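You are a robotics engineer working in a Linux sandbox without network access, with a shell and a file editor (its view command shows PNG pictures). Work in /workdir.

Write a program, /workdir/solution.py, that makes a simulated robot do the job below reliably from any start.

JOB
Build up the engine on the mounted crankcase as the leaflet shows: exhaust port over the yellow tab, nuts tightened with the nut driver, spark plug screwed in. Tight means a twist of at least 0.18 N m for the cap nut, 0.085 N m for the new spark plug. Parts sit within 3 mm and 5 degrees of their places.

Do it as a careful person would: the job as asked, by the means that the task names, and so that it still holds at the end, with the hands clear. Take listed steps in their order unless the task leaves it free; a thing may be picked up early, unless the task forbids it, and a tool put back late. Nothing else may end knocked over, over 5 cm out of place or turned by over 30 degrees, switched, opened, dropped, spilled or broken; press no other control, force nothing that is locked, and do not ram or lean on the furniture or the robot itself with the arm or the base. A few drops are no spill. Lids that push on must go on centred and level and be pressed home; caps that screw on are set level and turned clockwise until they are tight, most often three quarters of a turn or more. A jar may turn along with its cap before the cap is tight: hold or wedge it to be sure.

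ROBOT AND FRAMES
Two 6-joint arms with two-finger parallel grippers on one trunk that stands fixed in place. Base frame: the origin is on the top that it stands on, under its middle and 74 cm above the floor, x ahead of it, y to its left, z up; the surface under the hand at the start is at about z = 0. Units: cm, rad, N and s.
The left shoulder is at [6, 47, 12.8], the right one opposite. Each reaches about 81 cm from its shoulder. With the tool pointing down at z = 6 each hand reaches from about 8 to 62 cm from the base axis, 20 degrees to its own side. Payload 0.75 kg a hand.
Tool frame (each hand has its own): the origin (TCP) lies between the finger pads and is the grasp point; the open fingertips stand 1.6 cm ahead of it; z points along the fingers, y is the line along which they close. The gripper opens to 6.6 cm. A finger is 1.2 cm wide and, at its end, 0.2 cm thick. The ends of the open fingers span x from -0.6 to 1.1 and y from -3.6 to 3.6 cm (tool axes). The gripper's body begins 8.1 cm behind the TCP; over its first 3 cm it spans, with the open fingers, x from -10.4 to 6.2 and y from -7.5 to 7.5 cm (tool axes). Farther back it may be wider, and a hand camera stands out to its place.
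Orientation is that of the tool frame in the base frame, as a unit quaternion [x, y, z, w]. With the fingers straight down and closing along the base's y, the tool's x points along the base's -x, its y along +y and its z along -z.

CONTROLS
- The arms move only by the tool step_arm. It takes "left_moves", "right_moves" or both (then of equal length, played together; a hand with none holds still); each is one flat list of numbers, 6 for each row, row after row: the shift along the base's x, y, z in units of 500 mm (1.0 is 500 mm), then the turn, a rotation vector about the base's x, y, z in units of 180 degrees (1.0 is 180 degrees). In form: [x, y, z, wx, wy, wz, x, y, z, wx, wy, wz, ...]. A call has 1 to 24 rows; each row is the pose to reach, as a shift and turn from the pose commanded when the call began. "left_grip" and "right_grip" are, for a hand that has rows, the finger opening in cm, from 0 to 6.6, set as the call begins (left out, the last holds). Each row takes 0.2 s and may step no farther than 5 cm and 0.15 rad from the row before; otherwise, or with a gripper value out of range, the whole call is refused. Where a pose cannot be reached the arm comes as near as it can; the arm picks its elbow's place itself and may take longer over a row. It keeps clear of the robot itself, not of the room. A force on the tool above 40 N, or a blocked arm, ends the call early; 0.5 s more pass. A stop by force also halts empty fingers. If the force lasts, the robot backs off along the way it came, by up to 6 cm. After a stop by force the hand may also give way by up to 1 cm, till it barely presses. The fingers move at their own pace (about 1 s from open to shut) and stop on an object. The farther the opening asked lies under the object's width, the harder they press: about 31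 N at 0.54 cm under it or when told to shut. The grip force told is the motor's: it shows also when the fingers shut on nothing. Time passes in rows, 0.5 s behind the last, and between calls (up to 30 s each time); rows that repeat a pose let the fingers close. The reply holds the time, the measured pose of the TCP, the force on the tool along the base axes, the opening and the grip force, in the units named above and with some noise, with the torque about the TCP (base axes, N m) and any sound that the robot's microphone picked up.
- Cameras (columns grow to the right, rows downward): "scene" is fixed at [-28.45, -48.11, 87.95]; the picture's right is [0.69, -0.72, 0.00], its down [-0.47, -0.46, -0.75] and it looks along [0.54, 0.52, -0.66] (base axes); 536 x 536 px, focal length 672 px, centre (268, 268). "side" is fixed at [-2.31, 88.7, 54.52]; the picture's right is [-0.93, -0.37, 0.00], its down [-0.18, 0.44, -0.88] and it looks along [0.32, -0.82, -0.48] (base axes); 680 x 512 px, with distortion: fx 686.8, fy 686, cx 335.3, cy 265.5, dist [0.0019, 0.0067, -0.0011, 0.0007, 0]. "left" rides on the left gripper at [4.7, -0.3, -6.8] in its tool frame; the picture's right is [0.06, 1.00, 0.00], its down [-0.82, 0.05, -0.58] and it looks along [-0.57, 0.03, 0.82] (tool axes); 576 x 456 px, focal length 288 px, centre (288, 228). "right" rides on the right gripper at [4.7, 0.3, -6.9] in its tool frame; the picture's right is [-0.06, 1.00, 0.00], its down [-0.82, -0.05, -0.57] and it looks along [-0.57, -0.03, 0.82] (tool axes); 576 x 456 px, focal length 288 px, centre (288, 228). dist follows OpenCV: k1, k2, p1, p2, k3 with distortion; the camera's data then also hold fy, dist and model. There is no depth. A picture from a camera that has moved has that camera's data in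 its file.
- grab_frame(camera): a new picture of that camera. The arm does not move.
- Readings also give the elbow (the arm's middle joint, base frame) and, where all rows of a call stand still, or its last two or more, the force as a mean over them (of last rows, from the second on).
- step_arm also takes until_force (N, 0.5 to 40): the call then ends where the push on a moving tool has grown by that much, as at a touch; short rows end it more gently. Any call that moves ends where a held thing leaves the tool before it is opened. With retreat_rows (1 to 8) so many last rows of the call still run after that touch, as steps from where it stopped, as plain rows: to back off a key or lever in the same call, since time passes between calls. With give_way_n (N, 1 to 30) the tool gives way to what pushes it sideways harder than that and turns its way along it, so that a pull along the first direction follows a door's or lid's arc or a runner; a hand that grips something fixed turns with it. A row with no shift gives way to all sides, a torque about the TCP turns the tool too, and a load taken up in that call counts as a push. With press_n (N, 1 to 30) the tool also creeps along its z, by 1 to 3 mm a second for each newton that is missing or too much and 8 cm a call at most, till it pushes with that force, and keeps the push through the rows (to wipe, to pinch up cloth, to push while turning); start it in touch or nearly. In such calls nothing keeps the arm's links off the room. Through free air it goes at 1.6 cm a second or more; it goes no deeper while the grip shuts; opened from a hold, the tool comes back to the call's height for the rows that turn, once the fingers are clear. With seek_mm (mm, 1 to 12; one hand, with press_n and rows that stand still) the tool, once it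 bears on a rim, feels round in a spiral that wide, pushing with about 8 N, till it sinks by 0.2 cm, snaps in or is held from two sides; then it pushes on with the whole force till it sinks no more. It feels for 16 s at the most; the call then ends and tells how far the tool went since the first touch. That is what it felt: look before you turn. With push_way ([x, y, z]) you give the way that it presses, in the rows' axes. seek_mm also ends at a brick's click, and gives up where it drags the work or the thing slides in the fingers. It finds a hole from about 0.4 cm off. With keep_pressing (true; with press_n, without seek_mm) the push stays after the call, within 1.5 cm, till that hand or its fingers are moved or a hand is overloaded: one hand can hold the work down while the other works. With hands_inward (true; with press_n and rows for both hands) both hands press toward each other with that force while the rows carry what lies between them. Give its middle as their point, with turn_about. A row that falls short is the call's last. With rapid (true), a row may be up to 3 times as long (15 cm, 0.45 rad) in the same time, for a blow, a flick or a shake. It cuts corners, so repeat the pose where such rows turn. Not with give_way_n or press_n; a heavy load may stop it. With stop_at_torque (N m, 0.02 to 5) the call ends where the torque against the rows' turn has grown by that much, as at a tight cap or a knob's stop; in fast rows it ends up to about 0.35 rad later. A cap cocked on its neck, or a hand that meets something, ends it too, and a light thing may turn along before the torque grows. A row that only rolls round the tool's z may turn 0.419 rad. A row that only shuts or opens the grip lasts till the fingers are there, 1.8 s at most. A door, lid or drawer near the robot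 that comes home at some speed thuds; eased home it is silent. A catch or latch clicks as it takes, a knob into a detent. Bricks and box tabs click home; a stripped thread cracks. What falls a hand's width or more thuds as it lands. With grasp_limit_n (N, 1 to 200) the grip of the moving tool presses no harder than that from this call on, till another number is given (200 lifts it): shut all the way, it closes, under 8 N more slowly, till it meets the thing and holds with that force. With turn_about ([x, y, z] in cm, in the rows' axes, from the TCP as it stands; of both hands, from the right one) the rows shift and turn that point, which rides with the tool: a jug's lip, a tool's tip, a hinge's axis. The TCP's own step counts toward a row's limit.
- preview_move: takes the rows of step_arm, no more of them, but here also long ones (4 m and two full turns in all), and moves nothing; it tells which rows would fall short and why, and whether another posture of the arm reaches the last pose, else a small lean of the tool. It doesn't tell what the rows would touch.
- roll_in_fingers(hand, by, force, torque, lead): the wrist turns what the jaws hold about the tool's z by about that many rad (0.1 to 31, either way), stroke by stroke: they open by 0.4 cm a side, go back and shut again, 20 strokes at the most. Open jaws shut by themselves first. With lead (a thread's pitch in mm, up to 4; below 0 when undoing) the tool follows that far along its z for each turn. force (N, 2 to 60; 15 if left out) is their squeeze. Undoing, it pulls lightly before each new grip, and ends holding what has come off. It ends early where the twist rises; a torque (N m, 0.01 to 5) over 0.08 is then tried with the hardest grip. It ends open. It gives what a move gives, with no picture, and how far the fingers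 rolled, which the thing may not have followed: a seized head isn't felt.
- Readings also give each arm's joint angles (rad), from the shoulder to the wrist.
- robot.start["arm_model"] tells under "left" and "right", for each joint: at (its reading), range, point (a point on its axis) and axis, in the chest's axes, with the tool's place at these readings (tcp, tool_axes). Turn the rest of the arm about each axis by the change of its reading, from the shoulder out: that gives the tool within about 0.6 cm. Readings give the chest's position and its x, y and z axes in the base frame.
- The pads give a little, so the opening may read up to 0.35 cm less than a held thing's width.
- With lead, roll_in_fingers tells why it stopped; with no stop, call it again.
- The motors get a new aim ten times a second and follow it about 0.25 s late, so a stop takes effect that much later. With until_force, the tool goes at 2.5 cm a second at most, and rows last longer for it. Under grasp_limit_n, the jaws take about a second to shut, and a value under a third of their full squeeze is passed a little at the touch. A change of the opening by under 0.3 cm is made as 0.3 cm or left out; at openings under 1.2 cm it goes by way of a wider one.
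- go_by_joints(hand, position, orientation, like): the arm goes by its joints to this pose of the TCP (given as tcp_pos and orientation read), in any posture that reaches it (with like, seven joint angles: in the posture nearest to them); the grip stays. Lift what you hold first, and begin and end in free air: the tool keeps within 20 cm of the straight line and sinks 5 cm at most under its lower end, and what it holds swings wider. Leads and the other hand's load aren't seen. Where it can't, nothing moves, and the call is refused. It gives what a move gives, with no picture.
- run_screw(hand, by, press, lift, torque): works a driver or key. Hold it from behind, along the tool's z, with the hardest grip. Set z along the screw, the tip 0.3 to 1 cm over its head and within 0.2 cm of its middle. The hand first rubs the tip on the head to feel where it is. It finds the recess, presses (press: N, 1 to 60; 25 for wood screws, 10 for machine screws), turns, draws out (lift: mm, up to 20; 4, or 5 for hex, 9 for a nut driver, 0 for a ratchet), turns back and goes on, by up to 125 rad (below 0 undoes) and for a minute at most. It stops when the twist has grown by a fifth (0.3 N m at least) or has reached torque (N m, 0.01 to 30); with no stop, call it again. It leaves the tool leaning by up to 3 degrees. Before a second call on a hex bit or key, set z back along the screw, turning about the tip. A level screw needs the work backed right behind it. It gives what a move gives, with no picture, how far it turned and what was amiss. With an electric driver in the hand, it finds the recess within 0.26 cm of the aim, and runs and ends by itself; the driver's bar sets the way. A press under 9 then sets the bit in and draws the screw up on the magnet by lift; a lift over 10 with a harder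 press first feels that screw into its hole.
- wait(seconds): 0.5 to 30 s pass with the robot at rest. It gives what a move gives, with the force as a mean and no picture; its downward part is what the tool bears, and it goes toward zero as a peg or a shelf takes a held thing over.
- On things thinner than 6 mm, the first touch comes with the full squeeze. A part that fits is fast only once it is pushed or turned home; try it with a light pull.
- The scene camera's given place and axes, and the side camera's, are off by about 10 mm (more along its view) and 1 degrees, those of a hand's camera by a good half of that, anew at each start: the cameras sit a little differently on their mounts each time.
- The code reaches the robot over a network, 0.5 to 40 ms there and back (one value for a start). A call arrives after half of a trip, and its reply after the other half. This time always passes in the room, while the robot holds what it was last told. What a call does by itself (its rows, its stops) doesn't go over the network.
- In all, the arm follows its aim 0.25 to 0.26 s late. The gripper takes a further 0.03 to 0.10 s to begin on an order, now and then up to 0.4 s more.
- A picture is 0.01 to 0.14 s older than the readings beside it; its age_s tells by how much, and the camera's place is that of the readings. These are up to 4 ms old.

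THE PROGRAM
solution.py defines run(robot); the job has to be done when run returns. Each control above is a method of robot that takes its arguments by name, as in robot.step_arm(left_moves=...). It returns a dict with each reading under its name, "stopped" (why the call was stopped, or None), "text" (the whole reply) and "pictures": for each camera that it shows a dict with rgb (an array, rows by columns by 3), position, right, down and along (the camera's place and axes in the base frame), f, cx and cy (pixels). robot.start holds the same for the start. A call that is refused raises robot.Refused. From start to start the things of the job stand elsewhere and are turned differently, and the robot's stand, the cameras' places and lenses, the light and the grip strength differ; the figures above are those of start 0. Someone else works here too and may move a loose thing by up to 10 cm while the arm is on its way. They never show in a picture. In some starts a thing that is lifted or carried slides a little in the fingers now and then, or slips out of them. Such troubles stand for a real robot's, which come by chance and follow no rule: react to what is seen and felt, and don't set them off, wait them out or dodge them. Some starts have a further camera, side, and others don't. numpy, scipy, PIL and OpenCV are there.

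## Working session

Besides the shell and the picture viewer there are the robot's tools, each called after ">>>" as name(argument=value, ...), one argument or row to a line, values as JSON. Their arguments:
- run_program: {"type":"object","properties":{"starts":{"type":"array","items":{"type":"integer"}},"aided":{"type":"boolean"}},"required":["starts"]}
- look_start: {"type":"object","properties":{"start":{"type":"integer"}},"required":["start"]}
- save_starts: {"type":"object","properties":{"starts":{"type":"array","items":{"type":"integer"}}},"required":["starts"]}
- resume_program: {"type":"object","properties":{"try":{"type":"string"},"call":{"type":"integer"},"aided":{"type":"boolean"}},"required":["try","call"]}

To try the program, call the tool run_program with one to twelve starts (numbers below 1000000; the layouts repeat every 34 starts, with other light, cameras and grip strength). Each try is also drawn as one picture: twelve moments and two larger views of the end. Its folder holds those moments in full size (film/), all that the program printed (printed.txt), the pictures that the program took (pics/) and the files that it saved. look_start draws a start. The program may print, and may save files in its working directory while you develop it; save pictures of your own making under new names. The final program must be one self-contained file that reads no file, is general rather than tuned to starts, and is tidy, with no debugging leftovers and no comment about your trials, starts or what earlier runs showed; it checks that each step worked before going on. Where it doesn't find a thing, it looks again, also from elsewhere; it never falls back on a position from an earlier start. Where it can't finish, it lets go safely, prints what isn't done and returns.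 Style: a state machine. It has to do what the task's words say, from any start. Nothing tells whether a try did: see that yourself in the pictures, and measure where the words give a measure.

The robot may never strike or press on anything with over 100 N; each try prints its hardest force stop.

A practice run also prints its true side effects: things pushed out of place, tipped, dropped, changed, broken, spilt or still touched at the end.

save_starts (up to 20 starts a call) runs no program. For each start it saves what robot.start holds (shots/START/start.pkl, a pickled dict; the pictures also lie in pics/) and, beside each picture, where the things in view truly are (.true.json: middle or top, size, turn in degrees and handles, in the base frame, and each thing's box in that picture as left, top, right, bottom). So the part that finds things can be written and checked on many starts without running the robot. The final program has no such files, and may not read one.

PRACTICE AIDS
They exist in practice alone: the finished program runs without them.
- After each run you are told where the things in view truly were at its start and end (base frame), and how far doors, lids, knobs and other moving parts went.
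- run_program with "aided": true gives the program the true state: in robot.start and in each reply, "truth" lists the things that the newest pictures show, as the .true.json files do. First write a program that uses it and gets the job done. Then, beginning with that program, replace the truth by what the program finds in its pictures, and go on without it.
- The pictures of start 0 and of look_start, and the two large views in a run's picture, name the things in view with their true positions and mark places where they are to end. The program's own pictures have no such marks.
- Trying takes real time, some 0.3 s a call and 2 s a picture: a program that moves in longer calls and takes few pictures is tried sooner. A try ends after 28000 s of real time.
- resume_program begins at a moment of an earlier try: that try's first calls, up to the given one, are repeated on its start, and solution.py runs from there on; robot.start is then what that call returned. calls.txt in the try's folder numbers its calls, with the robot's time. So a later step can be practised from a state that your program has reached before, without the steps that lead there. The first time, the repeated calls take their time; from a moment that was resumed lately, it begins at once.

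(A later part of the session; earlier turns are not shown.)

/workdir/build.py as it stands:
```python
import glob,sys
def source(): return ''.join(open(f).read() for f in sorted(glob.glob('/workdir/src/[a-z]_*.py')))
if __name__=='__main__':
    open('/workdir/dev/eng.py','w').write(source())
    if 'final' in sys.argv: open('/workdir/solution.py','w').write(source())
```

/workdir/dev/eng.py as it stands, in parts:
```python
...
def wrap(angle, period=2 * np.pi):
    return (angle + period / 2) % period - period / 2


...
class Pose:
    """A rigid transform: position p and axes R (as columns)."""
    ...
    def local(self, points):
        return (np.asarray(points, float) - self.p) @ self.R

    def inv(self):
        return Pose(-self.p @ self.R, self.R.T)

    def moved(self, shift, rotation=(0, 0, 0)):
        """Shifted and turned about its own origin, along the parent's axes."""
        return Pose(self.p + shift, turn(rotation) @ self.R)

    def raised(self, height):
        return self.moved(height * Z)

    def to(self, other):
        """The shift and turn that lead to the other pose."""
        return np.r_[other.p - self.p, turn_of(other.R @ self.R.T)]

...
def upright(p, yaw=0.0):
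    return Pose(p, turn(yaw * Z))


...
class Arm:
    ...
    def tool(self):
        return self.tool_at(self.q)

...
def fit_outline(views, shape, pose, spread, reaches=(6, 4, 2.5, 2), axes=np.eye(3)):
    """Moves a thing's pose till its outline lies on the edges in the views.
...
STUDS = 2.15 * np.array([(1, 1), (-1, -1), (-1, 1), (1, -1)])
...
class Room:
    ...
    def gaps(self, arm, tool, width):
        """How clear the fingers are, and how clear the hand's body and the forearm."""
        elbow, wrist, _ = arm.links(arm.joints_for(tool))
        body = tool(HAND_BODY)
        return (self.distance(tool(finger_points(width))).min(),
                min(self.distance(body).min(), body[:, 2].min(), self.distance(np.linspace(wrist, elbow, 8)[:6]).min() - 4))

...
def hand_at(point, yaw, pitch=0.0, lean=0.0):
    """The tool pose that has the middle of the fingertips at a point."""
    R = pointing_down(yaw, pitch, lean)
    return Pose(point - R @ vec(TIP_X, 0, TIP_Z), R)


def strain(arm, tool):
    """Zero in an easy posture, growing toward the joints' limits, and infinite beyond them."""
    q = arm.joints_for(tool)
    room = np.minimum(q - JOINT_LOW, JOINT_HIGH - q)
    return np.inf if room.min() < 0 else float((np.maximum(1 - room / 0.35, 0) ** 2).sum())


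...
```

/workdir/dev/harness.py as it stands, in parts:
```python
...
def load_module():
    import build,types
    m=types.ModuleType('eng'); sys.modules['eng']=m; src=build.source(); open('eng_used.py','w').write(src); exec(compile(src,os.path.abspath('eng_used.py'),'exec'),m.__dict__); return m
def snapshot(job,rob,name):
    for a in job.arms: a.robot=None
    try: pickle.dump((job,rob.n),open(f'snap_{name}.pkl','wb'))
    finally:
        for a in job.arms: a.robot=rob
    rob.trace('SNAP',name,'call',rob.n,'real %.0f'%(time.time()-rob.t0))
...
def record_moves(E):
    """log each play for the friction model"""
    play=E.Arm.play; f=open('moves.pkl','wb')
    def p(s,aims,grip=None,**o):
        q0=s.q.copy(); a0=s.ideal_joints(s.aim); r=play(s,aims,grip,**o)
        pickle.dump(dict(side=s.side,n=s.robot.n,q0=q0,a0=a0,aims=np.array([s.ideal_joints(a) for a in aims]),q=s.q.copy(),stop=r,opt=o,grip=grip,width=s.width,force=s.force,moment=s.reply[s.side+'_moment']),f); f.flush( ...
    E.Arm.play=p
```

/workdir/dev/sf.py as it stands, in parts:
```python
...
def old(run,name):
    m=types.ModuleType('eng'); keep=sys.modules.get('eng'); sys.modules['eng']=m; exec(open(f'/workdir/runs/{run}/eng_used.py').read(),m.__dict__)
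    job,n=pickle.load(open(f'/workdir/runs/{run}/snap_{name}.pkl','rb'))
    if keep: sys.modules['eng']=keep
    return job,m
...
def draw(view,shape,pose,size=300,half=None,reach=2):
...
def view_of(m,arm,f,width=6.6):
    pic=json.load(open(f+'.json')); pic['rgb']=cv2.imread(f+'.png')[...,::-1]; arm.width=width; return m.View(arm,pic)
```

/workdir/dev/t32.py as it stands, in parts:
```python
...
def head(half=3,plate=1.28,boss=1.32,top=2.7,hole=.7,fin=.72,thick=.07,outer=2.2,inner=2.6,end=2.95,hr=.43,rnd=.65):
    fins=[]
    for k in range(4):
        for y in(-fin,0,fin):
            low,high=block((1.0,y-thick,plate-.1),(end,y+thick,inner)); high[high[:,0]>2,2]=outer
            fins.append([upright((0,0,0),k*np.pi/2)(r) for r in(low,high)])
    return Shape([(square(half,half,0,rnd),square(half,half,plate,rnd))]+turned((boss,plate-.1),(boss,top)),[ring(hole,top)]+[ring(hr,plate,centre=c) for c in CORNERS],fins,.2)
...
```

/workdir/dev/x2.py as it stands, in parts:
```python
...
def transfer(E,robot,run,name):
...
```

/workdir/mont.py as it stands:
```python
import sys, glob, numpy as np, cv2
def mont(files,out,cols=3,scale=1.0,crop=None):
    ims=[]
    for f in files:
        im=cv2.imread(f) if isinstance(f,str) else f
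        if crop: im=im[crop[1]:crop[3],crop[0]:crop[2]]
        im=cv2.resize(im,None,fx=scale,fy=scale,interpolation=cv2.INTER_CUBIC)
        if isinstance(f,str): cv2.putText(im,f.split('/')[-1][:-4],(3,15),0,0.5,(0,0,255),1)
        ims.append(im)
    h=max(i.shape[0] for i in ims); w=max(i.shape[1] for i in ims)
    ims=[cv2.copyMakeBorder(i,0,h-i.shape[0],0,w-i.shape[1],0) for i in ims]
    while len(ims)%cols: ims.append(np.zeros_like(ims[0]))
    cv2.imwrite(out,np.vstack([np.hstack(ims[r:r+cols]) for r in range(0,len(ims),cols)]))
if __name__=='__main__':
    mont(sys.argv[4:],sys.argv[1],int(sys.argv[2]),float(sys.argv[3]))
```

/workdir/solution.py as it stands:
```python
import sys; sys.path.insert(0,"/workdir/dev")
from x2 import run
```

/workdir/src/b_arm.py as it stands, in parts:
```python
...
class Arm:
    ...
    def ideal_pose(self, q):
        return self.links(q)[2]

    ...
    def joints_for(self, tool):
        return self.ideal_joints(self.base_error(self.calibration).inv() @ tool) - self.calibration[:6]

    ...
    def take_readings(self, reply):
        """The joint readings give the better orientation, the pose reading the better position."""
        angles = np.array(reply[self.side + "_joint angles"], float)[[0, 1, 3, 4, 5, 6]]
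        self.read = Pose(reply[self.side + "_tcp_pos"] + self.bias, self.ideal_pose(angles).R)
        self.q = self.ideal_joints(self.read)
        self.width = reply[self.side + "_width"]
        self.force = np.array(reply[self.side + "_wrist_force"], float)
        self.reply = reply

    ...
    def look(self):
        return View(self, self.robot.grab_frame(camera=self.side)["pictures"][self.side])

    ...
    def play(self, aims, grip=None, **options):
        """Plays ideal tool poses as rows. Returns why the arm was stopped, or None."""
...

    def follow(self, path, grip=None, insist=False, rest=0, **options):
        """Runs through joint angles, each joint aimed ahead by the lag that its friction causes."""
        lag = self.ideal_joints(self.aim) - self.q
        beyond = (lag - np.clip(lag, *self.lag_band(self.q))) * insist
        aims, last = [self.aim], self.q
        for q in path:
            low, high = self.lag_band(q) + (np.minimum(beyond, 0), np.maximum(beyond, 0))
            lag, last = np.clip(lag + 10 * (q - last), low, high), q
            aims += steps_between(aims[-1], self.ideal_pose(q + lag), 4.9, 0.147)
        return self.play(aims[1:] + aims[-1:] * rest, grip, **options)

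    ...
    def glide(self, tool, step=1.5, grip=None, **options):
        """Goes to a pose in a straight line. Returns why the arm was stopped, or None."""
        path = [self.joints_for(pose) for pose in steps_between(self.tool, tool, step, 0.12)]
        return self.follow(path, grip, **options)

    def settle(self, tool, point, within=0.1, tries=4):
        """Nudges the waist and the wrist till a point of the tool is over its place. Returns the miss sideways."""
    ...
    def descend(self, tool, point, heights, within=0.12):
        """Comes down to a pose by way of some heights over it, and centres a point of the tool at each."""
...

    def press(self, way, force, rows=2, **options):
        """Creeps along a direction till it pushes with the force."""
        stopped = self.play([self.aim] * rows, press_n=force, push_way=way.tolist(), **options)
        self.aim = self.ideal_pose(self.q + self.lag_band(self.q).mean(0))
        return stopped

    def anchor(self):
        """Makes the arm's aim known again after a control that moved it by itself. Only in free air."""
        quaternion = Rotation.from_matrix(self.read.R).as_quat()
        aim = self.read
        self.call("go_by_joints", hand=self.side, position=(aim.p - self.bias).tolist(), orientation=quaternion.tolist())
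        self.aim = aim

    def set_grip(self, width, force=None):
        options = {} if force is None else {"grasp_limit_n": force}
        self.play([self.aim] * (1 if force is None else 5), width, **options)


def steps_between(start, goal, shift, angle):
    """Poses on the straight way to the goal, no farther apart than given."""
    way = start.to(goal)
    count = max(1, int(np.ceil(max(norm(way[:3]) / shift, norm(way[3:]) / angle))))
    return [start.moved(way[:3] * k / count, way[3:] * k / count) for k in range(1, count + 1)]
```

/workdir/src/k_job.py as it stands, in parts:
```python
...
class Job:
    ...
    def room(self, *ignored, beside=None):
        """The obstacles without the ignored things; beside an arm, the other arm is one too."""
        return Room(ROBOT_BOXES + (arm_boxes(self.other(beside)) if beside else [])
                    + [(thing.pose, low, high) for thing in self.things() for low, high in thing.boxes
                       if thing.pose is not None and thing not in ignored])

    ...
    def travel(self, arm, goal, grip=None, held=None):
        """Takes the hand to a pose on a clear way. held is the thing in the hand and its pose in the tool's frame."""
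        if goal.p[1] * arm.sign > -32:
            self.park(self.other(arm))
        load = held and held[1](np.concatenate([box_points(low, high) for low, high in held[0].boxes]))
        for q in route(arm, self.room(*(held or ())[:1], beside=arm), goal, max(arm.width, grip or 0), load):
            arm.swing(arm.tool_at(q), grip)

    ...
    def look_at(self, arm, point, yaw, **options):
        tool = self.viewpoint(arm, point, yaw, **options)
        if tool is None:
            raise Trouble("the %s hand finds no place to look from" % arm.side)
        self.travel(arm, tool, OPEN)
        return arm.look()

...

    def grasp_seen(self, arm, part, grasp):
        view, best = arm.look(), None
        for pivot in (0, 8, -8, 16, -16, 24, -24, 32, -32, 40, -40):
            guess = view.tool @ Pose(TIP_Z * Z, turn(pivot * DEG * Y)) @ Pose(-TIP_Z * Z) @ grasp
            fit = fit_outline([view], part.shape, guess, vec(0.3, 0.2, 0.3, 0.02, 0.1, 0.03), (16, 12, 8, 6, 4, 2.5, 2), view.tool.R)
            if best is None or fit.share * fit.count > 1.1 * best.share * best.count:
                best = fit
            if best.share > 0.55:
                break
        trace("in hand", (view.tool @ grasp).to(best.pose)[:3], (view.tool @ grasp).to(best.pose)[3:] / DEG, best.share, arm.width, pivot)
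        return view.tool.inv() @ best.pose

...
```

>>> resume_program(
  try="011_start10",
  call=184,
  aided=true,
)

```text
start 10: the program ran to its end; ended at 585 s after 94 calls; force stops 0; side effects: none; picture: runs/014_start10/film.png
truly, at the start (base frame, cm): green base gasket middle [41.0, 25.4, 1.6], turned -92.0 degrees; finned cylinder barrel middle [39.6, -16.8, 2.7], turned -148.0 degrees; copper head gasket middle [40.6, 15.8, 1.6], turned -92.0 degrees; cylinder head middle [24.6, 8.3, 1.3], turned -30.0 degrees; cap nut middle [22.1, -3.9, 0.7], turned 30.0 degrees; cap nut middle [44.4, -4.7, 0.7], turned 8.0 degrees; cap nut middle [40.9, -0.8, 0.7], turned -168.0 degrees; cap nut middle [37.7, -40.4, 2.3], turned 168.0 degrees; new spark plug middle [21.7, -16.9, 1.0], turned -122.0 degrees; gasket rest middle [40.8, 20.6, 0.8], turned -92.0 degrees; peg board middle [38.4, -35.3, 1.0], turned -89.0 degrees; engine leaflet middle [59.7, -6.8, 13.3], turned -83.0 degrees; teal nut driver middle [33.9, -50.1, 8.5], turned -87.0 degrees
truly, at the end (base frame, cm): green base gasket middle [32.0, -8.0, 9.9], turned -90.0 degrees; finned cylinder barrel middle [31.5, -8.0, 12.7], turned -91.0 degrees; copper head gasket middle [32.0, -7.9, 15.4], turned -90.0 degrees; cylinder head middle [32.1, -7.9, 16.8], turned 0.0 degrees; cap nut middle [34.2, -10.1, 18.1], turned 14.0 degrees; cap nut middle [44.4, -4.7, 0.7], turned 8.0 degrees; cap nut middle [40.9, -0.8, 0.7], turned -168.0 degrees; cap nut middle [29.9, -10.1, 18.1], turned 41.0 degrees; new spark plug middle [21.7, -16.9, 1.0], turned -122.0 degrees; engine leaflet middle [59.7, -6.8, 13.3], turned -83.0 degrees; peg board middle [38.4, -35.3, 1.0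], turned -89.0 degrees; gasket rest middle [40.7, 20.6, 0.8], turned -92.0 degrees; teal nut driver middle [33.9, -50.1, 8.5], turned -87.0 degrees; nut driver stand middle [33.9, -50.1, 2.0], turned -87.0 degrees
```

```bash
cd /workdir; cat runs/014*/log.txt | cut -c1-420
```

```text
[187 326s] nut [ 37.6  -40.63   1.6 ] 0.614 [array([21.92, -4.08,  0.  ]), array([44.22, -4.88,  0.  ]), array([40.72, -0.98,  0.  ]), array([ 37.6 , -40.63,   1.6 ])]
[189 328s] nut [ 37.59 -40.62   1.41] 0.752
[190 330s]    miss [ 0.02  0.03 -0.07] [-0.05  0.03  0.15]
[191 331s]    miss [ 0.04  0.03 -0.09] [-0.   -0.2  -0.25]
[192 331s]    miss [-0.03  0.02 -0.11] [-0.03 -0.03 -0.25]
[193 333s] width 1.23
[195 334s] in hand [-0.04 -0.1  -0.08] [ 2.23 11.03  0.07] 0.69 1.23 0
[198 340s] in hand [-0.01 -0.05  0.17] [11.21  1.85 -0.05] 0.643 1.23 -8
[199 341s]    miss [-0.14 -0.01 -0.01] [-0.25  0.23  0.1 ]
[200 342s]    miss [0.04 0.   0.  ] [ 0.17 -0.17  0.09]
[201 343s]    miss [-0.06 -0.05 -0.06] [ 0.02  0.12 -0.3 ]
[202 344s]    miss [0.17 0.12 0.12] [ 0.4  -0.46 -0.02]
[203 344s]    miss [0.02 0.04 0.13] [ 0.26 -0.03 -0.02]
[203 344s] SNAP over1 call 203 real 62
[204 345s]   > step_arm {'press_n': 4, 'push_way': [-0.0, -0.0, -1.0]} | None | 
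[204 345s] pressed [0.04 0.03 0.07] [-0.02 -0.12  0.02] F [ 8.  11.5  4.9] M [-0.15, 0.16, -0.01] w 1.23
[205 345s] pressed truth [([29.9, -10.2, 18.5], -80.0, [17.7, 19.2])]
[206 359s]   > step_arm {'press_n': 5, 'push_way': [-0.0, -0.0, -1.0], 'seek_mm': 3} | stopped in row 2 (right hand): it sank and bears again, or is held from two sides; the commanded pose is now the measured one | the right tool went since the first touch: [-0.04, 0.19, -0.37] stopped in row 2 (right hand): it sank and bears again, or is held from two sides; the commanded pose is now the measured one
[206 359s] sought [ 0.04  0.33 -0.58] [ 1.37 -0.93 -0.78] F [ 1.5  1.4 -0.3] M [-0.03, 0.1, -0.03] w 1.2
[207 359s] sought truth [([29.9, -10.1, 18.2], -81.0, [17.4, 18.9])]
[208 368s]   > roll_in_fingers {'hand': 'right', 'by': 3.0, 'force': 15, 'torque': 0.06, 'lead': 1.0} | None | fingers rolled: 3.002 strokes: 2
[208 368s] rolled [-0.01 -0.13 -0.76] [   1.7     1.3  -172.82] F [4.4 5.6 4.7] M [-0.2, 0.06, -0.02] w 2.03
[209 368s] rolled truth [([29.9, -10.1, 18.1], 107.0, [17.4, 18.8])]
[210 430s]   > roll_in_fingers {'hand': 'right', 'by': 3.0, 'force': 15, 'torque': 0.06, 'lead': 1.0} | the grip shut on nothing | fingers rolled: 0.14 strokes: 1 stopped: the grip shut on nothing
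[210 430s] rolled [ 0.42 -0.41 -0.72] [  0.25  -1.02 138.2 ] F [ -5.8 -10.4   1.9] M [0.01, -0.14, 0.02] w 2.45
[211 430s] rolled truth [([29.9, -10.1, 18.1], 120.0, [17.4, 18.8])]
[212 432s]   > roll_in_fingers {'hand': 'right', 'by': 3.0, 'force': 15, 'torque': 0.06, 'lead': 1.0} | the jaws are shut, and hold nothing | fingers rolled: 0.0 strokes: 0 stopped: the jaws are shut, and hold nothing
[212 432s] rolled [ 0.41 -0.41 -0.72] [  0.28  -0.88 138.2 ] F [ -6.3 -10.    2.3] M [0.04, -0.12, -0.03] w 2.45
[213 432s] rolled truth [([29.9, -10.1, 18.1], 120.0, [17.4, 18.8])]
[214 434s]   > roll_in_fingers {'hand': 'right', 'by': 3.0, 'force': 15, 'torque': 0.06, 'lead': 1.0} | the jaws are shut, and hold nothing | fingers rolled: 0.0 strokes: 0 stopped: the jaws are shut, and hold nothing
[214 434s] rolled [ 0.22 -0.51 -0.84] [  0.38  -0.44 138.31] F [-4.1 -5.9  5.3] M [-0.32, 0.27, 0.02] w 2.17
[215 434s] rolled truth [([29.9, -10.1, 18.1], 122.0, [17.4, 18.8])]
[216 436s]   > roll_in_fingers {'hand': 'right', 'by': 3.0, 'force': 15, 'torque': 0.06, 'lead': 1.0} | the jaws are shut, and hold nothing | fingers rolled: 0.0 strokes: 0 stopped: the jaws are shut, and hold nothing
[216 436s] rolled [ 0.22 -0.51 -0.84] [  0.41  -0.3  138.31] F [-4.1 -7.3  5.6] M [-0.27, 0.19, 0.01] w 2.17
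[217 436s] rolled truth [([29.9, -10.1, 18.1], 122.0, [17.4, 18.8])]
[218 438s]   > roll_in_fingers {'hand': 'right', 'by': 3.0, 'force': 15, 'torque': 0.06, 'lead': 1.0} | the jaws are shut, and hold nothing | fingers rolled: 0.0 strokes: 0 stopped: the jaws are shut, and hold nothing
[218 438s] rolled [ 0.22 -0.52 -0.84] [  0.27  -0.27 138.43] F [-3.9 -7.4  5.6] M [-0.22, 0.17, -0.01] w 2.15
[219 438s] rolled truth [([29.9, -10.1, 18.1], 122.0, [17.4, 18.8])]
[220 508s]   > roll_in_fingers {'hand': 'right', 'by': 3.0, 'force': 15, 'torque': 0.06, 'lead': 1.0} | the grip shut on nothing | fingers rolled: 0.035 strokes: 2 stopped: the grip shut on nothing
[220 508s] rolled [-1.07 -1.17 -1.26] [ -0.28   1.46 139.73] F [-2.6 -3.1 -2.3] M [0.1, -0.14, 0.03] w 0.0
[221 508s] rolled truth [([29.9, -10.1, 18.1], 41.0, [17.4, 18.8])]
[222 510s]   > roll_in_fingers {'hand': 'right', 'by': 3.0, 'force': 15, 'torque': 0.06, 'lead': 1.0} | the jaws are shut, and hold nothing | fingers rolled: 0.0 strokes: 0 stopped: the jaws are shut, and hold nothing
[222 510s] rolled [-1.06 -1.17 -1.26] [ -0.28   1.46 139.73] F [-4.  -3.8 -1.4] M [0.1, -0.17, -0.04] w 0.0
[223 510s] rolled truth [([29.9, -10.1, 18.1], 41.0, [17.4, 18.8])]
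[224 512s]   > roll_in_fingers {'hand': 'right', 'by': 3.0, 'force': 15, 'torque': 0.06, 'lead': 1.0} | the jaws are shut, and hold nothing | fingers rolled: 0.0 strokes: 0 stopped: the jaws are shut, and hold nothing
[224 512s] rolled [-1.06 -1.17 -1.25] [ -0.28   1.46 139.73] F [-1.6 -3.9 -1. ] M [0.09, -0.14, 0.02] w 0.0
[225 512s] rolled truth [([29.9, -10.1, 18.1], 41.0, [17.3, 18.8])]
[226 514s]   > roll_in_fingers {'hand': 'right', 'by': 3.0, 'force': 15, 'torque': 0.06, 'lead': 1.0} | the jaws are shut, and hold nothing | fingers rolled: 0.0 strokes: 0 stopped: the jaws are shut, and hold nothing
[226 514s] rolled [-1.06 -1.17 -1.25] [ -0.28   1.46 139.73] F [-1.4 -2.6 -1.1] M [0.07, -0.11, -0.04] w 0.0
[227 514s] rolled truth [([29.9, -10.1, 18.1], 41.0, [17.3, 18.8])]
[228 517s]   > roll_in_fingers {'hand': 'right', 'by': 3.0, 'force': 15, 'torque': 0.06, 'lead': 1.0} | the jaws are shut, and hold nothing | fingers rolled: 0.0 strokes: 0 stopped: the jaws are shut, and hold nothing
[228 517s] rolled [-1.06 -1.17 -1.25] [ -0.29   1.38 139.73] F [-1.7 -3.7 -1.3] M [0.06, -0.12, -0.02] w 0.0
[229 517s] rolled truth [([29.9, -10.1, 18.1], 41.0, [17.3, 18.8])]
[230 519s]   > roll_in_fingers {'hand': 'right', 'by': 3.0, 'force': 15, 'torque': 0.06, 'lead': 1.0} | the jaws are shut, and hold nothing | fingers rolled: 0.0 strokes: 0 stopped: the jaws are shut, and hold nothing
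[230 519s] rolled [-1.06 -1.17 -1.25] [ -0.26   1.53 139.73] F [-2.2 -2.3 -0.8] M [0.08, -0.08, -0.01] w 0.0
[231 519s] rolled truth [([29.9, -10.1, 18.1], 41.0, [17.3, 18.8])]
[235 522s] left truth [([29.9, -10.1, 18.1], 41.0, [17.4, 18.8])]
[235 522s] SNAP nut1 call 235 real 917
[239 532s] nut [21.94 -4.05 -0.  ] 0.671 [array([21.94, -4.05, -0.  ]), array([44.22, -4.88,  0.  ]), array([40.72, -0.98,  0.  ]), array([ 29.67, -10.39,  16.78])]
[243 538s] nut [21.93 -4.04  0.07] 0.637
[244 540s]    miss [-0.02 -0.08  0.02] [ 0.24 -0.04  0.02]
[245 541s]    miss [ 0.   -0.06 -0.04] [ 0.06 -0.14 -0.11]
[246 542s]    miss [-0.01 -0.08 -0.03] [ 0.07 -0.23  0.05]
[247 543s] width 1.23
[249 544s] in hand [ 0.06 -0.   -0.  ] [ 0.69 -1.83  0.53] 0.829 1.23 0
[252 550s] in hand [-0.01  0.07 -0.17] [-0.65 -0.25  0.21] 0.813 1.23 0
[253 551s]    miss [-0.02 -0.05  0.08] [ 0.41  0.02 -0.39]
[254 552s]    miss [0.22 0.24 0.1 ] [ 0.42 -0.7   0.01]
[255 553s]    miss [-0.01  0.07  0.04] [0.36 0.22 0.07]
[256 554s]    miss [-0.04  0.04 -0.01] [-0.11 -0.06 -0.03]
[258 555s]    miss [-0.01 -0.05  0.09] [-0.03  0.13 -0.16]
[259 556s]    miss [0.09 0.06 0.24] [ 0.2  -0.19  0.1 ]
[260 557s]    miss [0.09 0.08 0.24] [ 0.24 -0.21  0.1 ]
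[261 558s]    miss [-0.06 -0.04  0.19] [-0.41  0.25 -0.02]
[262 559s]    miss [-0.05  0.07  0.24] [-0.04  0.27  0.05]
[262 559s] SNAP over3 call 262 real 1013
[263 560s]   > step_arm {'press_n': 4, 'push_way': [-0.0, -0.0, -1.0]} | None | 
[263 560s] pressed [-0.03 -0.11 -0.08] [-0.18 -0.08 -0.12] F [ 8.8 10.   6.7] M [-0.15, 0.14, 0.05] w 1.23
[264 560s] pressed truth [([34.1, -10.4, 18.3], 100.0, [17.6, 19.1]), ([29.9, -10.1, 18.1], 41.0, [17.4, 18.8])]
[265 576s]   > step_arm {'press_n': 5, 'push_way': [-0.0, -0.0, -1.0], 'seek_mm': 3} | stopped in row 2 (right hand): it sank and bears again, or is held from two sides; the commanded pose is now the measured one | the right tool went since the first touch: [0.03, 0.38, -0.43] stopped in row 2 (right hand): it sank and bears again, or is held from two sides; the commanded pose is now the measured one
[265 576s] sought [ 0.06  0.32 -0.55] [ 1.25 -1.31 -0.36] F [0.9 0.6 2.4] M [-0.06, 0.14, 0.01] w 1.23
[266 576s] sought truth [([34.2, -10.1, 18.2], 99.0, [17.4, 18.9]), ([29.9, -10.1, 18.1], 41.0, [17.4, 18.8])]
[267 577s]   > step_arm {'press_n': 4, 'push_way': [0, 0, -1], 'stop_at_torque': 0.1} | None | 
[267 577s] turned [ 0.13  0.32 -0.56] [  1.01  -1.81 -14.48] F [ 4.6  4.4 11.1] M [-0.13, 0.48, -0.01] w 1.23
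[268 578s]   > step_arm {'press_n': 4, 'push_way': [0, 0, -1], 'stop_at_torque': 0.1} | None | 
[268 578s] turned [ 0.19  0.28 -0.57] [  0.26  -2.3  -29.02] F [ 4.3  5.6 10. ] M [-0.08, 0.57, 0.03] w 1.23
[269 579s]   > step_arm {'press_n': 4, 'push_way': [0, 0, -1], 'stop_at_torque': 0.1} | None | 
[269 579s] turned [ 0.22  0.23 -0.54] [ -0.01  -2.71 -43.58] F [3.4 4.9 3.9] M [0.07, 0.53, 0.0] w 1.23
[270 579s] turned truth [([34.2, -10.1, 18.1], 56.0, [17.4, 18.9]), ([29.9, -10.1, 18.1], 41.0, [17.4, 18.8])]
[271 580s]   > step_arm {'press_n': 4, 'push_way': [0, 0, -1], 'stop_at_torque': 0.1} | None | 
[271 580s] turned [ 0.27  0.19 -0.55] [  0.5   -3.38 -57.84] F [-0.9 -1.6 -0.7] M [0.44, 0.23, 0.03] w 1.25
[272 581s]   > step_arm {'press_n': 4, 'push_way': [0, 0, -1], 'stop_at_torque': 0.1} | None | 
[272 581s] turned [ 0.29  0.12 -0.56] [  0.47  -3.68 -71.98] F [-4.8 -6.2  2. ] M [0.51, 0.15, 0.03] w 1.25
[273 582s]   > step_arm {'press_n': 4, 'push_way': [0, 0, -1], 'stop_at_torque': 0.1} | None | 
[273 582s] turned [ 0.3   0.06 -0.59] [  0.32  -4.1  -86.26] F [-5.  -6.4  6.6] M [0.51, 0.12, 0.06] w 1.25
[274 582s] turned truth [([34.2, -10.1, 18.1], 13.0, [17.4, 18.9]), ([29.9, -10.1, 18.1], 41.0, [17.4, 18.8])]
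[278 585s] left truth [([34.2, -10.1, 18.1], 14.0, [17.4, 18.9]), ([29.9, -10.1, 18.1], 41.0, [17.4, 18.8])]
[278 585s] SNAP nut3 call 278 real 1106
```

```bash
cd /workdir; ls runs/014_start10/pics/*.png | tr '\n' ' ' | sed 's/runs.014_start10.pics.//g'; python3 - <<'E'
import sys,glob; sys.path.insert(0,'/workdir')
from mont import mont
fs=sorted(glob.glob('/workdir/runs/014_start10/pics/*right.png'))
pick=[fs[i] for i in (2,3,4,5,6,7,8,13,-8,-7,-6,-5,-4,-3,-2,-1)]
mont(pick,'/workdir/view/m.png',4,1.35,(168,90,408,290))
E
```

```text
215_right.png 218_right.png 220_right.png 226_right.png 230_right.png 237_right.png 240_right.png 242_right.png 245_right.png 247_right.png 249_right.png 251_right.png 253_right.png 256_right.png 258_right.png 260_right.png 262_right.png 264_right.png 266_right.png 270_right.png 274_right.png 279_right.png 285_right.png 288_right.png 300_right.png 303_right.png 307_right.png 311_right.png 315_right.png 
```

View /workdir/view/m.png

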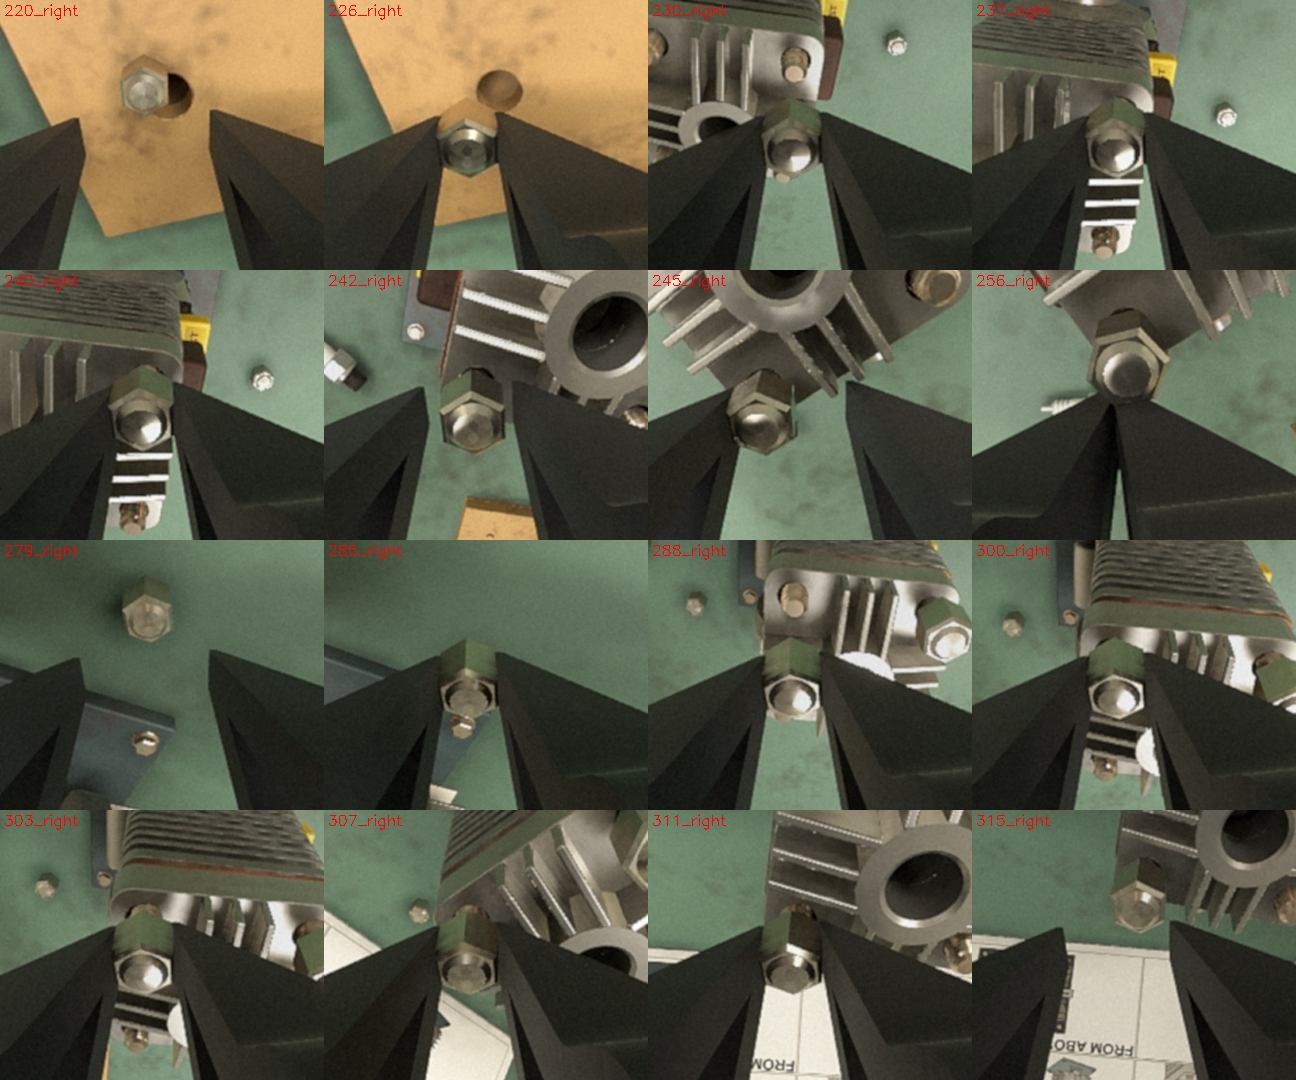

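```bash
cd /workdir/dev; cat > t34.py <<'E'
from sf import *
job,m=old('014_start10','nut3'); arm=job.arms[1]; head=job.parts[3]; S=m.SHAPES['head']
print(head.pose.p,job.seen_by['right'].p)
ims=[]
for k,w in((230,1.23),(237,1.23),(240,1.23),(242,2.0),(245,2.45),(256,0),(270,2.4),(288,1.23),(300,1.23),(303,1.23),(307,1.23),(311,1.23),(315,2.4)):
    v=view_of(m,arm,f'/workdir/runs/014_start10/pics/{k}_right',w)
    f=max((fit_outline([v],S,head.pose.moved((dx,dy,dz)),vec(.3,.3,.3,.01,.01,.02),(12,8,6,4,2.5,2)) for dx in(-.2,.2) for dy in(-.2,.2) for dz in(0,-.3)),key=lambda f:f.count)
    d=head.pose.to(f.pose); print(k,d[:3],d[3:]/DEG,round(f.share,2),int(f.count),v.q/DEG); ims.append(draw(v,S,f.pose,320,130))
mont(ims[:4]+ims[7:11],'/workdir/view/m.png',4,1)
E
python3 t34.py
```

```text
[31.83 -8.23 15.6 ] [31.87 -8.1  -0.  ]
230 [ 0.03  0.12 -0.09] [ 0.22  0.11 -0.81] 0.81 139 [ 53.51   9.07  80.22   8.11  81.75 -51.17]
237 [ 0.02  0.11 -0.19] [ 0.4   0.07 -0.61] 0.78 107 [ 57.65  15.75  75.05  -0.18  88.31 -46.39]
240 [ 0.    0.11 -0.15] [-0.43  0.14 -0.98] 0.81 109 [ 57.87  15.    77.37  -0.14  85.14 -45.44]
242 [ 0.08  0.15 -0.16] [-0.05  0.27 -0.21] 0.72 141 [ 56.99  13.26  80.23  -0.26  83.98 125.71]
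245 [-0.03  0.11 -0.19] [-0.58  0.14 -0.16] 0.76 126 [ 56.33  13.49  79.88   0.28  84.75 174.06]
256 [ 0.09  0.15 -0.1 ] [-0.12 -0.02 -0.16] 0.65 71 [ 57.89  11.96  82.99  -0.48  84.83 174.03]
270 [ 0.1   0.16 -0.08] [ 0.03  0.07 -0.28] 0.73 85 [ 57.71  12.01  76.01  -0.41  91.78 173.69]
288 [ 0.11  0.17 -0.16] [-0.12  0.04  0.2 ] 0.72 105 [ 49.53  15.73  70.98   7.91  85.65 -53.84]
300 [ 0.11  0.16 -0.16] [-0.21  0.09  0.2 ] 0.77 101 [ 49.1   14.83  77.04   8.33  80.4  -54.71]
303 [ 0.07  0.19 -0.16] [-0.26  0.05  0.03] 0.76 99 [ 49.46  14.16  79.01   8.31  77.26 -54.43]
307 [ 0.1   0.19 -0.2 ] [ 0.12  0.02 -0.07] 0.72 103 [53.72 12.5  81.38 -2.03 73.63 -5.73]
311 [ 0.13  0.15 -0.15] [-0.36  0.03  0.42] 0.6 102 [ 57.52  14.93  78.21 -11.29  78.42  41.71]
315 [ 0.09  0.13 -0.14] [-0.2   0.25  0.39] 0.63 117 [ 57.21  16.74  71.35 -11.53  86.23  40.4 ]
```

View /workdir/view/m.png

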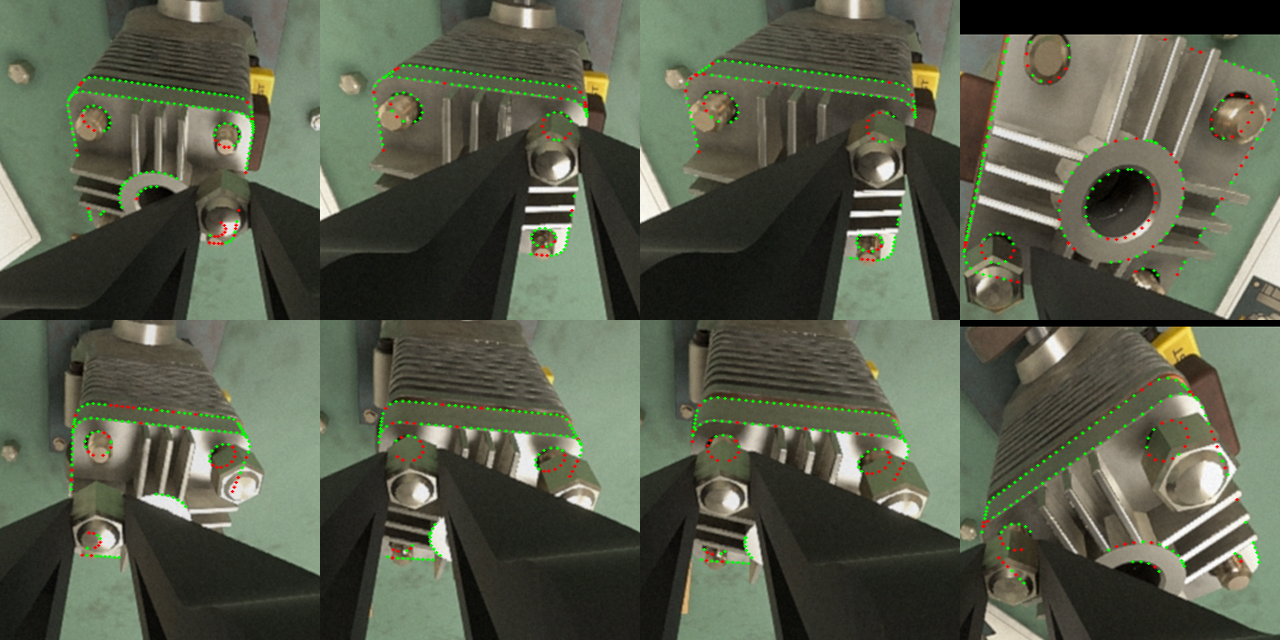

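```bash
cd /workdir/dev; cat > t35.py <<'E'
from sf import *
job,m=old('014_start10','nut3'); arm=job.arms[1]; S=m.SHAPES['cap nut']; ims=[]
for ks,st in(((226,230,237,240),1),((285,288,300,303,307,311),3)):
  top=job.seen_by['right'](np.r_[m.STUDS[st],17.6])
  for k in ks:
    v=view_of(m,arm,f'/workdir/runs/014_start10/pics/{k}_right',1.23)
    if k==ks[0]: g=v.tool.inv()@upright(v.tool((.35,0,1.6))-(0,0,.45),v.tool.yaw)
    f=max((fit_outline([v],S,v.tool@Pose((dx,0,dz))@g,vec(.2,.03,.2,.003,.003,.01),(8,6,4,2.5,2),v.tool.R) for dx in(-.15,0,.15) for dz in(0,-.2,.2)),key=lambda f:f.count)
    print(k,v.tool.local(f.pose.p),f.pose.p-top,round(f.share,2)); ims.append(draw(v,S,f.pose,250,50))
mont(ims,'/workdir/view/m.png',5,1)
E
python3 t35.py
```

```text
226 [ 0.38 -0.    1.93] [  7.75 -30.35 -12.03] 0.78
230 [ 0.35 -0.01  1.99] [ 0.02 -0.03  2.67] 0.71
237 [ 0.37 -0.01  1.94] [ 0.05 -0.    0.12] 0.84
240 [ 0.53 -0.02  1.59] [ 0.05  0.13 -0.17] 0.82
285 [ 0.47 -0.    1.88] [-12.12   6.38 -13.44] 0.76
288 [ 0.35 -0.01  2.17] [0.03 0.28 2.34] 0.88
300 [0.43 0.   1.95] [-0.   -0.22  0.08] 0.73
303 [ 0.33 -0.02  2.02] [ 0.03  0.31 -0.4 ] 0.59
307 [0.51 0.   1.61] [ 0.03  0.04 -0.07] 0.78
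311 [ 0.37 -0.02  1.85] [ 0.23  0.06 -0.32] 0.78
```

View /workdir/view/m.png

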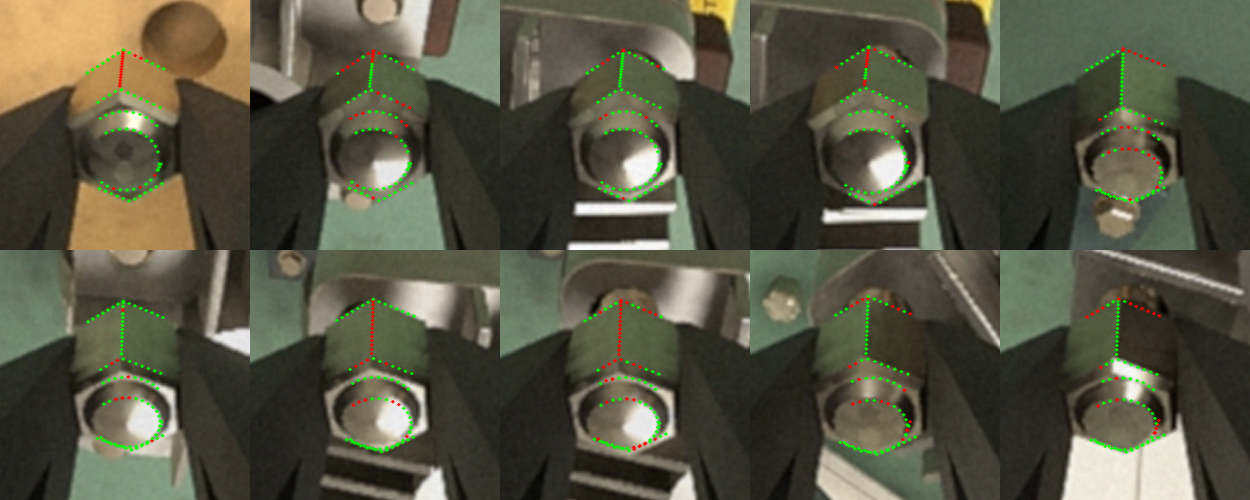

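```bash
cd /workdir; python3 - <<'E'
p='src/b_arm.py'; s=open(p).read()
s=s.replace("def follow(self, path, grip=None, insist=False, rest=0, **options):","def follow(self, path, grip=None, insist=False, wait=0, rest=0, **options):")
s=s.replace("aims += steps_between(aims[-1], self.ideal_pose(q + lag), 4.9, 0.147)","aims += steps_between(aims[-1], self.ideal_pose(q + lag), 4.9, 0.44 if options.get(\"rapid\") else 0.147)")
s=s.replace("return self.play(aims[1:] + aims[-1:] * rest, grip, **options)","return self.play(aims[:1] * wait + aims[1:] + aims[-1:] * rest, grip, **options)")
s=s.replace("""        self.force = np.array""","""        self.torque = reply[self.side + "_moment"][2]
        self.force = np.array""")
s=s.replace('''    def press(self''','''    def twist(self, thing, grasp, angle, step=0.14, sink=0.0, **options):
        """Turns a held thing clockwise about the upright through its origin, from the pose given."""
        shares = np.linspace(0, 1, int(np.ceil(abs(angle) / step)) + 1)[1:]
        path = [self.joints_for(thing.moved(-share * sink * Z, -share * angle * Z) @ grasp.inv()) for share in shares]
        return self.follow(path, **options, **({"rapid": True} if step > 0.147 else {}))

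    def press(self''')
open(p,'w').write(s)
p='src/k_job.py'; s=open(p).read()
s=s.replace("def grasp_seen(self, arm, part, grasp):","def grasp_seen(self, arm, part, grasp, spread=vec(0.3, 0.2, 0.3, 0.02, 0.1, 0.03)):").replace("guess, vec(0.3, 0.2, 0.3, 0.02, 0.1, 0.03), (16","guess, spread, (16")
open(p,'w').write(s)
E
cat > dev/x3.py <<'E'
"""nut, driver and plug physics"""
from harness import *
from x2 import transfer
def run(robot):
    E=load_module(); job,rob=transfer(E,robot,'011_start10','set3'); E.trace=T=rob.trace; record_moves(E)
    vec,DEG,Z,Pose,upright,norm=E.vec,E.DEG,E.Z,E.Pose,E.upright,E.norm; arm=job.arms[1]; base=job.seen_by['right']; head=job.parts[3]; head.pose=base@upright(E.HEAD_SEAT*Z)
    nuts=sorted([t for t in job.others if t.name=='cap nut'],key=lambda t:t.pose.p[0]-100*(t.pose.p[1]>-30))
    drv=[t for t in job.others if t.name=='nut driver'][0]; stand=[t for t in job.others if 'stand' in t.name][0]
    TIP=vec(E.TIP_X,0,E.TIP_Z); SMALL=vec(.2,.03,.02,.003,.003,.01)
    def truth(key):
        return [(t['centre'],t['yaw'],t['foot_top_z']) for t in rob.last_truth if key in t['name'] and t['centre'][2]>12]
    def where(tag,seat,grasp):
        m=seat.to(arm.tool@grasp); T(tag,m[:3],m[3:]/DEG,'F',arm.force,'M',arm.reply['right_moment'],'w',arm.width,arm.reply['right_finger_force'])
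    def see(tag,key='cap nut'):
        v=arm.look(); T(tag,'truth',truth(key),truth('driver')); return v
    def small_seen(th,grasp):
        v=arm.look(); f=max((E.fit_outline([v],th.shape,v.tool@Pose((dx,0,0))@grasp,SMALL,(6,4,2.5,2),v.tool.R) for dx in(0,-.15,.15)),key=lambda f:f.count)
        g=v.tool.inv()@f.pose; T('in hand',g.p-grasp.p,f.share); return g
    def pick_nut(nut):
        out=np.arctan2(*(nut.pose.p-arm.shoulder)[1::-1]); v=job.look_at(arm,nut.pose((0,0,.7)),out,distance=12)
        f=max((E.fit_outline([v],nut.shape,nut.pose.moved((dx,dy,0)),vec(.2,.2,.01,0,0,.1),(5,3,2)) for dx in(-.15,0,.15) for dy in(-.15,0,.15)),key=lambda f:f.count)
        nut.pose=f.pose; room=job.room(nut); c=[]
        for k,pitch in E.itertools.product(range(6),(0,-12,-24,-36)):
            tool=E.hand_at(nut.pose((0,0,.45)),nut.pose.yaw+k*np.pi/3,pitch*DEG); g=room.gaps(arm,tool,3.0)
            if g[0]>.3 and g[1]>1: c.append((abs(pitch)+E.strain(arm,tool)+abs(E.wrap(nut.pose.yaw+k*np.pi/3-out)),tool))
        tool=min(c,key=lambda x:x[0])[1]; job.travel(arm,tool.raised(2.5),3.0)
        arm.descend(tool,TIP,[.9,0],.12); arm.set_grip(0,200); grasp=arm.tool.inv()@nut.pose
        arm.glide(arm.tool.raised(3),1.0); return small_seen(nut,grasp)
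    def aligned(p,grasp,aside,yaws=np.arange(0,360,2)*DEG):
        out=np.arctan2(*(p-arm.shoulder)[1::-1])
        return min((upright(p,a) for a in yaws),key=lambda s:abs(E.wrap((s@grasp.inv()).yaw+np.pi-out-aside*DEG)))
    for k,nut in zip((1,0),(nuts[3],nuts[0])):
        grasp=pick_nut(nut); seat=aligned(base(np.r_[E.STUDS[k],E.STUD_TOP]),grasp,50)
        job.travel(arm,(seat@grasp.inv()).raised(2),held=(nut,grasp)); grasp=small_seen(nut,grasp)
        for attempt in range(3):
            arm.descend(seat@grasp.inv(),grasp.p,[.9,.35],.04); where('over',seat,grasp)
            arm.glide((seat@grasp.inv()).raised(-.5),.3,rest=1); where('down',seat,grasp); see('down')
            arm.twist(seat.raised(-.5),grasp,30*DEG); where('twisted',seat,grasp); see('twisted'); seat=seat.moved(0*Z,-30*DEG*Z)
            if (arm.tool@grasp).p[2]<seat.p[2]-.13: break
            arm.glide((seat@grasp.inv()).raised(1.5),.6); grasp=small_seen(nut,grasp)
        if k==1: arm.twist(seat.raised(-.45),grasp,60*DEG); where('twisted',seat,grasp); seat=seat.moved(0*Z,-60*DEG*Z)
        arm.set_grip(2.4); where('opened',seat,grasp); arm.glide(arm.tool.raised(3),1.0); see('left'); nut.pose=seat.raised(-.25)
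    snapshot(job,rob,'nuts')
    out=np.arctan2(*(drv.pose.p-arm.shoulder)[1::-1]); v=job.look_at(arm,drv.pose((0,0,8)),out,distance=16,pitches=(-25,-15))
    f=E.fit_outline([v],drv.shape,drv.pose,vec(.3,.3,.03,.01,.01,.1),(10,8,5,3,2)); T('driver',drv.pose.to(f.pose),f.share); drv.pose=f.pose
    tool=min((E.hand_at(drv.pose(7.0*Z),drv.pose.yaw+k*np.pi/3) for k in range(6)),key=lambda t:abs(E.wrap(t.yaw+np.pi-out)))
    job.travel(arm,tool.raised(8.5),5.0); arm.glide(tool,1.5); arm.settle(tool,TIP,.12); arm.set_grip(0,200); g0=arm.tool.inv()@drv.pose; T('w',arm.width)
    arm.glide(arm.tool.raised(4.5),.8); grasp=job.grasp_seen(arm,drv,g0,vec(.3,.1,.1,.03,.05,.03))
    for k,nut in zip((1,0),(nuts[3],nuts[0])):
        top=base(np.r_[E.STUDS[k],E.STUD_TOP-.25]); seat=aligned(top,grasp,140,nut.pose.yaw+np.arange(6)*np.pi/3)
        job.travel(arm,(seat@grasp.inv()).raised(3.5),held=(drv,grasp)); grasp=job.grasp_seen(arm,drv,grasp,vec(.3,.1,.1,.03,.05,.03))
        arm.descend(seat@grasp.inv(),grasp.p,[2.4,1.75],.05); where('over',seat,grasp)
        arm.glide((seat@grasp.inv()).raised(.3),.3,rest=1); where('down',seat,grasp); see('down')
        arm.twist(seat.raised(.3),grasp,60*DEG,sink=.6); where('twisted',seat,grasp); see('twisted'); seat=seat.moved(0*Z,-60*DEG*Z)
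        if (arm.tool@grasp).p[2]>seat.p[2]+.7:
            arm.press(-Z,5,seek_mm=3); where('sought',seat,grasp); see('sought')
        if (arm.tool@grasp).p[2]>seat.p[2]+.7: T('not on'); return
        seat.p[2]=(arm.tool@grasp).p[2]; snapshot(job,rob,f'on{k}')
        begin=seat.moved(0*Z,60*DEG*Z); left=180*DEG; total=60
        for stroke in range(16):
            stop=arm.twist(seat,grasp,left,step=.4,grip=0,wait=3 if stroke else 0,grasp_limit_n=12,stop_at_torque=.12); total+=left/DEG
            where(f'stroke {stroke} {total:.0f}',begin,grasp)
            if stop: break
            arm.twist(seat.moved(0*Z,-left*Z),grasp,-240*DEG,step=.4,grip=4.6,wait=2); seat=begin; left=240*DEG; where('back',begin,grasp)
            if stroke%2==0: see('back')
        see('snug'); snapshot(job,rob,f'snug{k}')
        now=upright(seat.p,(arm.tool@grasp).yaw); arm.set_grip(0,200); where('hard',now,grasp)
        if abs(E.wrap(begin.yaw-now.yaw))>0 and arm.q[5]>0:
            arm.twist(now,grasp,-120*DEG,step=.4,grip=4.6,wait=2); now=now.moved(0*Z,120*DEG*Z); arm.set_grip(0,200); where('regripped',now,grasp)
        for i in range(30):
            arm.twist(now.moved(0*Z,-3*i*DEG*Z),grasp,3*DEG,rest=1); where(f'tighten {3*i+3}',now,grasp)
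            if k==1 and abs(arm.torque)>.3: break
        see('tight'); at=upright(seat.p,(arm.tool@grasp).yaw); arm.twist(at,grasp,-2*DEG); arm.glide(arm.tool.raised(3),.6); where('off',at,grasp); see('off'); arm.anchor()
    snapshot(job,rob,'tight')
E
echo 'import sys; sys.path.insert(0,"/workdir/dev")
from x3 import run' > solution.py; python3 build.py
```

```text
(no output)
```

>>> resume_program(
  try="011_start10",
  call=184,
  aided=true,
)

```text
start 10: the program ran to its end; ended at 703 s after 204 calls; force stops 0; side effects: none; picture: runs/015_start10/film.png
truly, at the start (base frame, cm): green base gasket middle [41.0, 25.4, 1.6], turned -92.0 degrees; finned cylinder barrel middle [39.6, -16.8, 2.7], turned -148.0 degrees; copper head gasket middle [40.6, 15.8, 1.6], turned -92.0 degrees; cylinder head middle [24.6, 8.3, 1.3], turned -30.0 degrees; cap nut middle [22.1, -3.9, 0.7], turned 30.0 degrees; cap nut middle [44.4, -4.7, 0.7], turned 8.0 degrees; cap nut middle [40.9, -0.8, 0.7], turned -168.0 degrees; cap nut middle [37.7, -40.4, 2.3], turned 168.0 degrees; new spark plug middle [21.7, -16.9, 1.0], turned -122.0 degrees; gasket rest middle [40.8, 20.6, 0.8], turned -92.0 degrees; peg board middle [38.4, -35.3, 1.0], turned -89.0 degrees; engine leaflet middle [59.7, -6.8, 13.3], turned -83.0 degrees; teal nut driver middle [33.9, -50.1, 8.5], turned -87.0 degrees
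truly, at the end (base frame, cm): green base gasket middle [32.0, -8.0, 9.9], turned -90.0 degrees; finned cylinder barrel middle [31.4, -8.0, 12.6], turned -91.0 degrees; copper head gasket middle [31.9, -7.9, 15.4], turned -90.0 degrees; cylinder head middle [31.9, -7.9, 16.8], turned 0.0 degrees; cap nut middle [34.2, -5.8, 18.2], turned 76.0 degrees; cap nut middle [44.4, -4.7, 0.7], turned 8.0 degrees; cap nut middle [40.9, -0.8, 0.7], turned -168.0 degrees; cap nut middle [29.9, -10.1, 17.4], turned -142.0 degrees; new spark plug middle [21.7, -16.9, 1.0], turned -122.0 degrees; engine leaflet middle [59.8, -6.8, 13.3], turned -83.0 degrees; teal nut driver middle [51.3, -26.7, 1.3], turned -156.0 degrees; gasket rest middle [40.7, 20.6, 0.8], turned -92.0 degrees; peg board middle [38.4, -35.3, 1.0], turned -89.0 degrees
```

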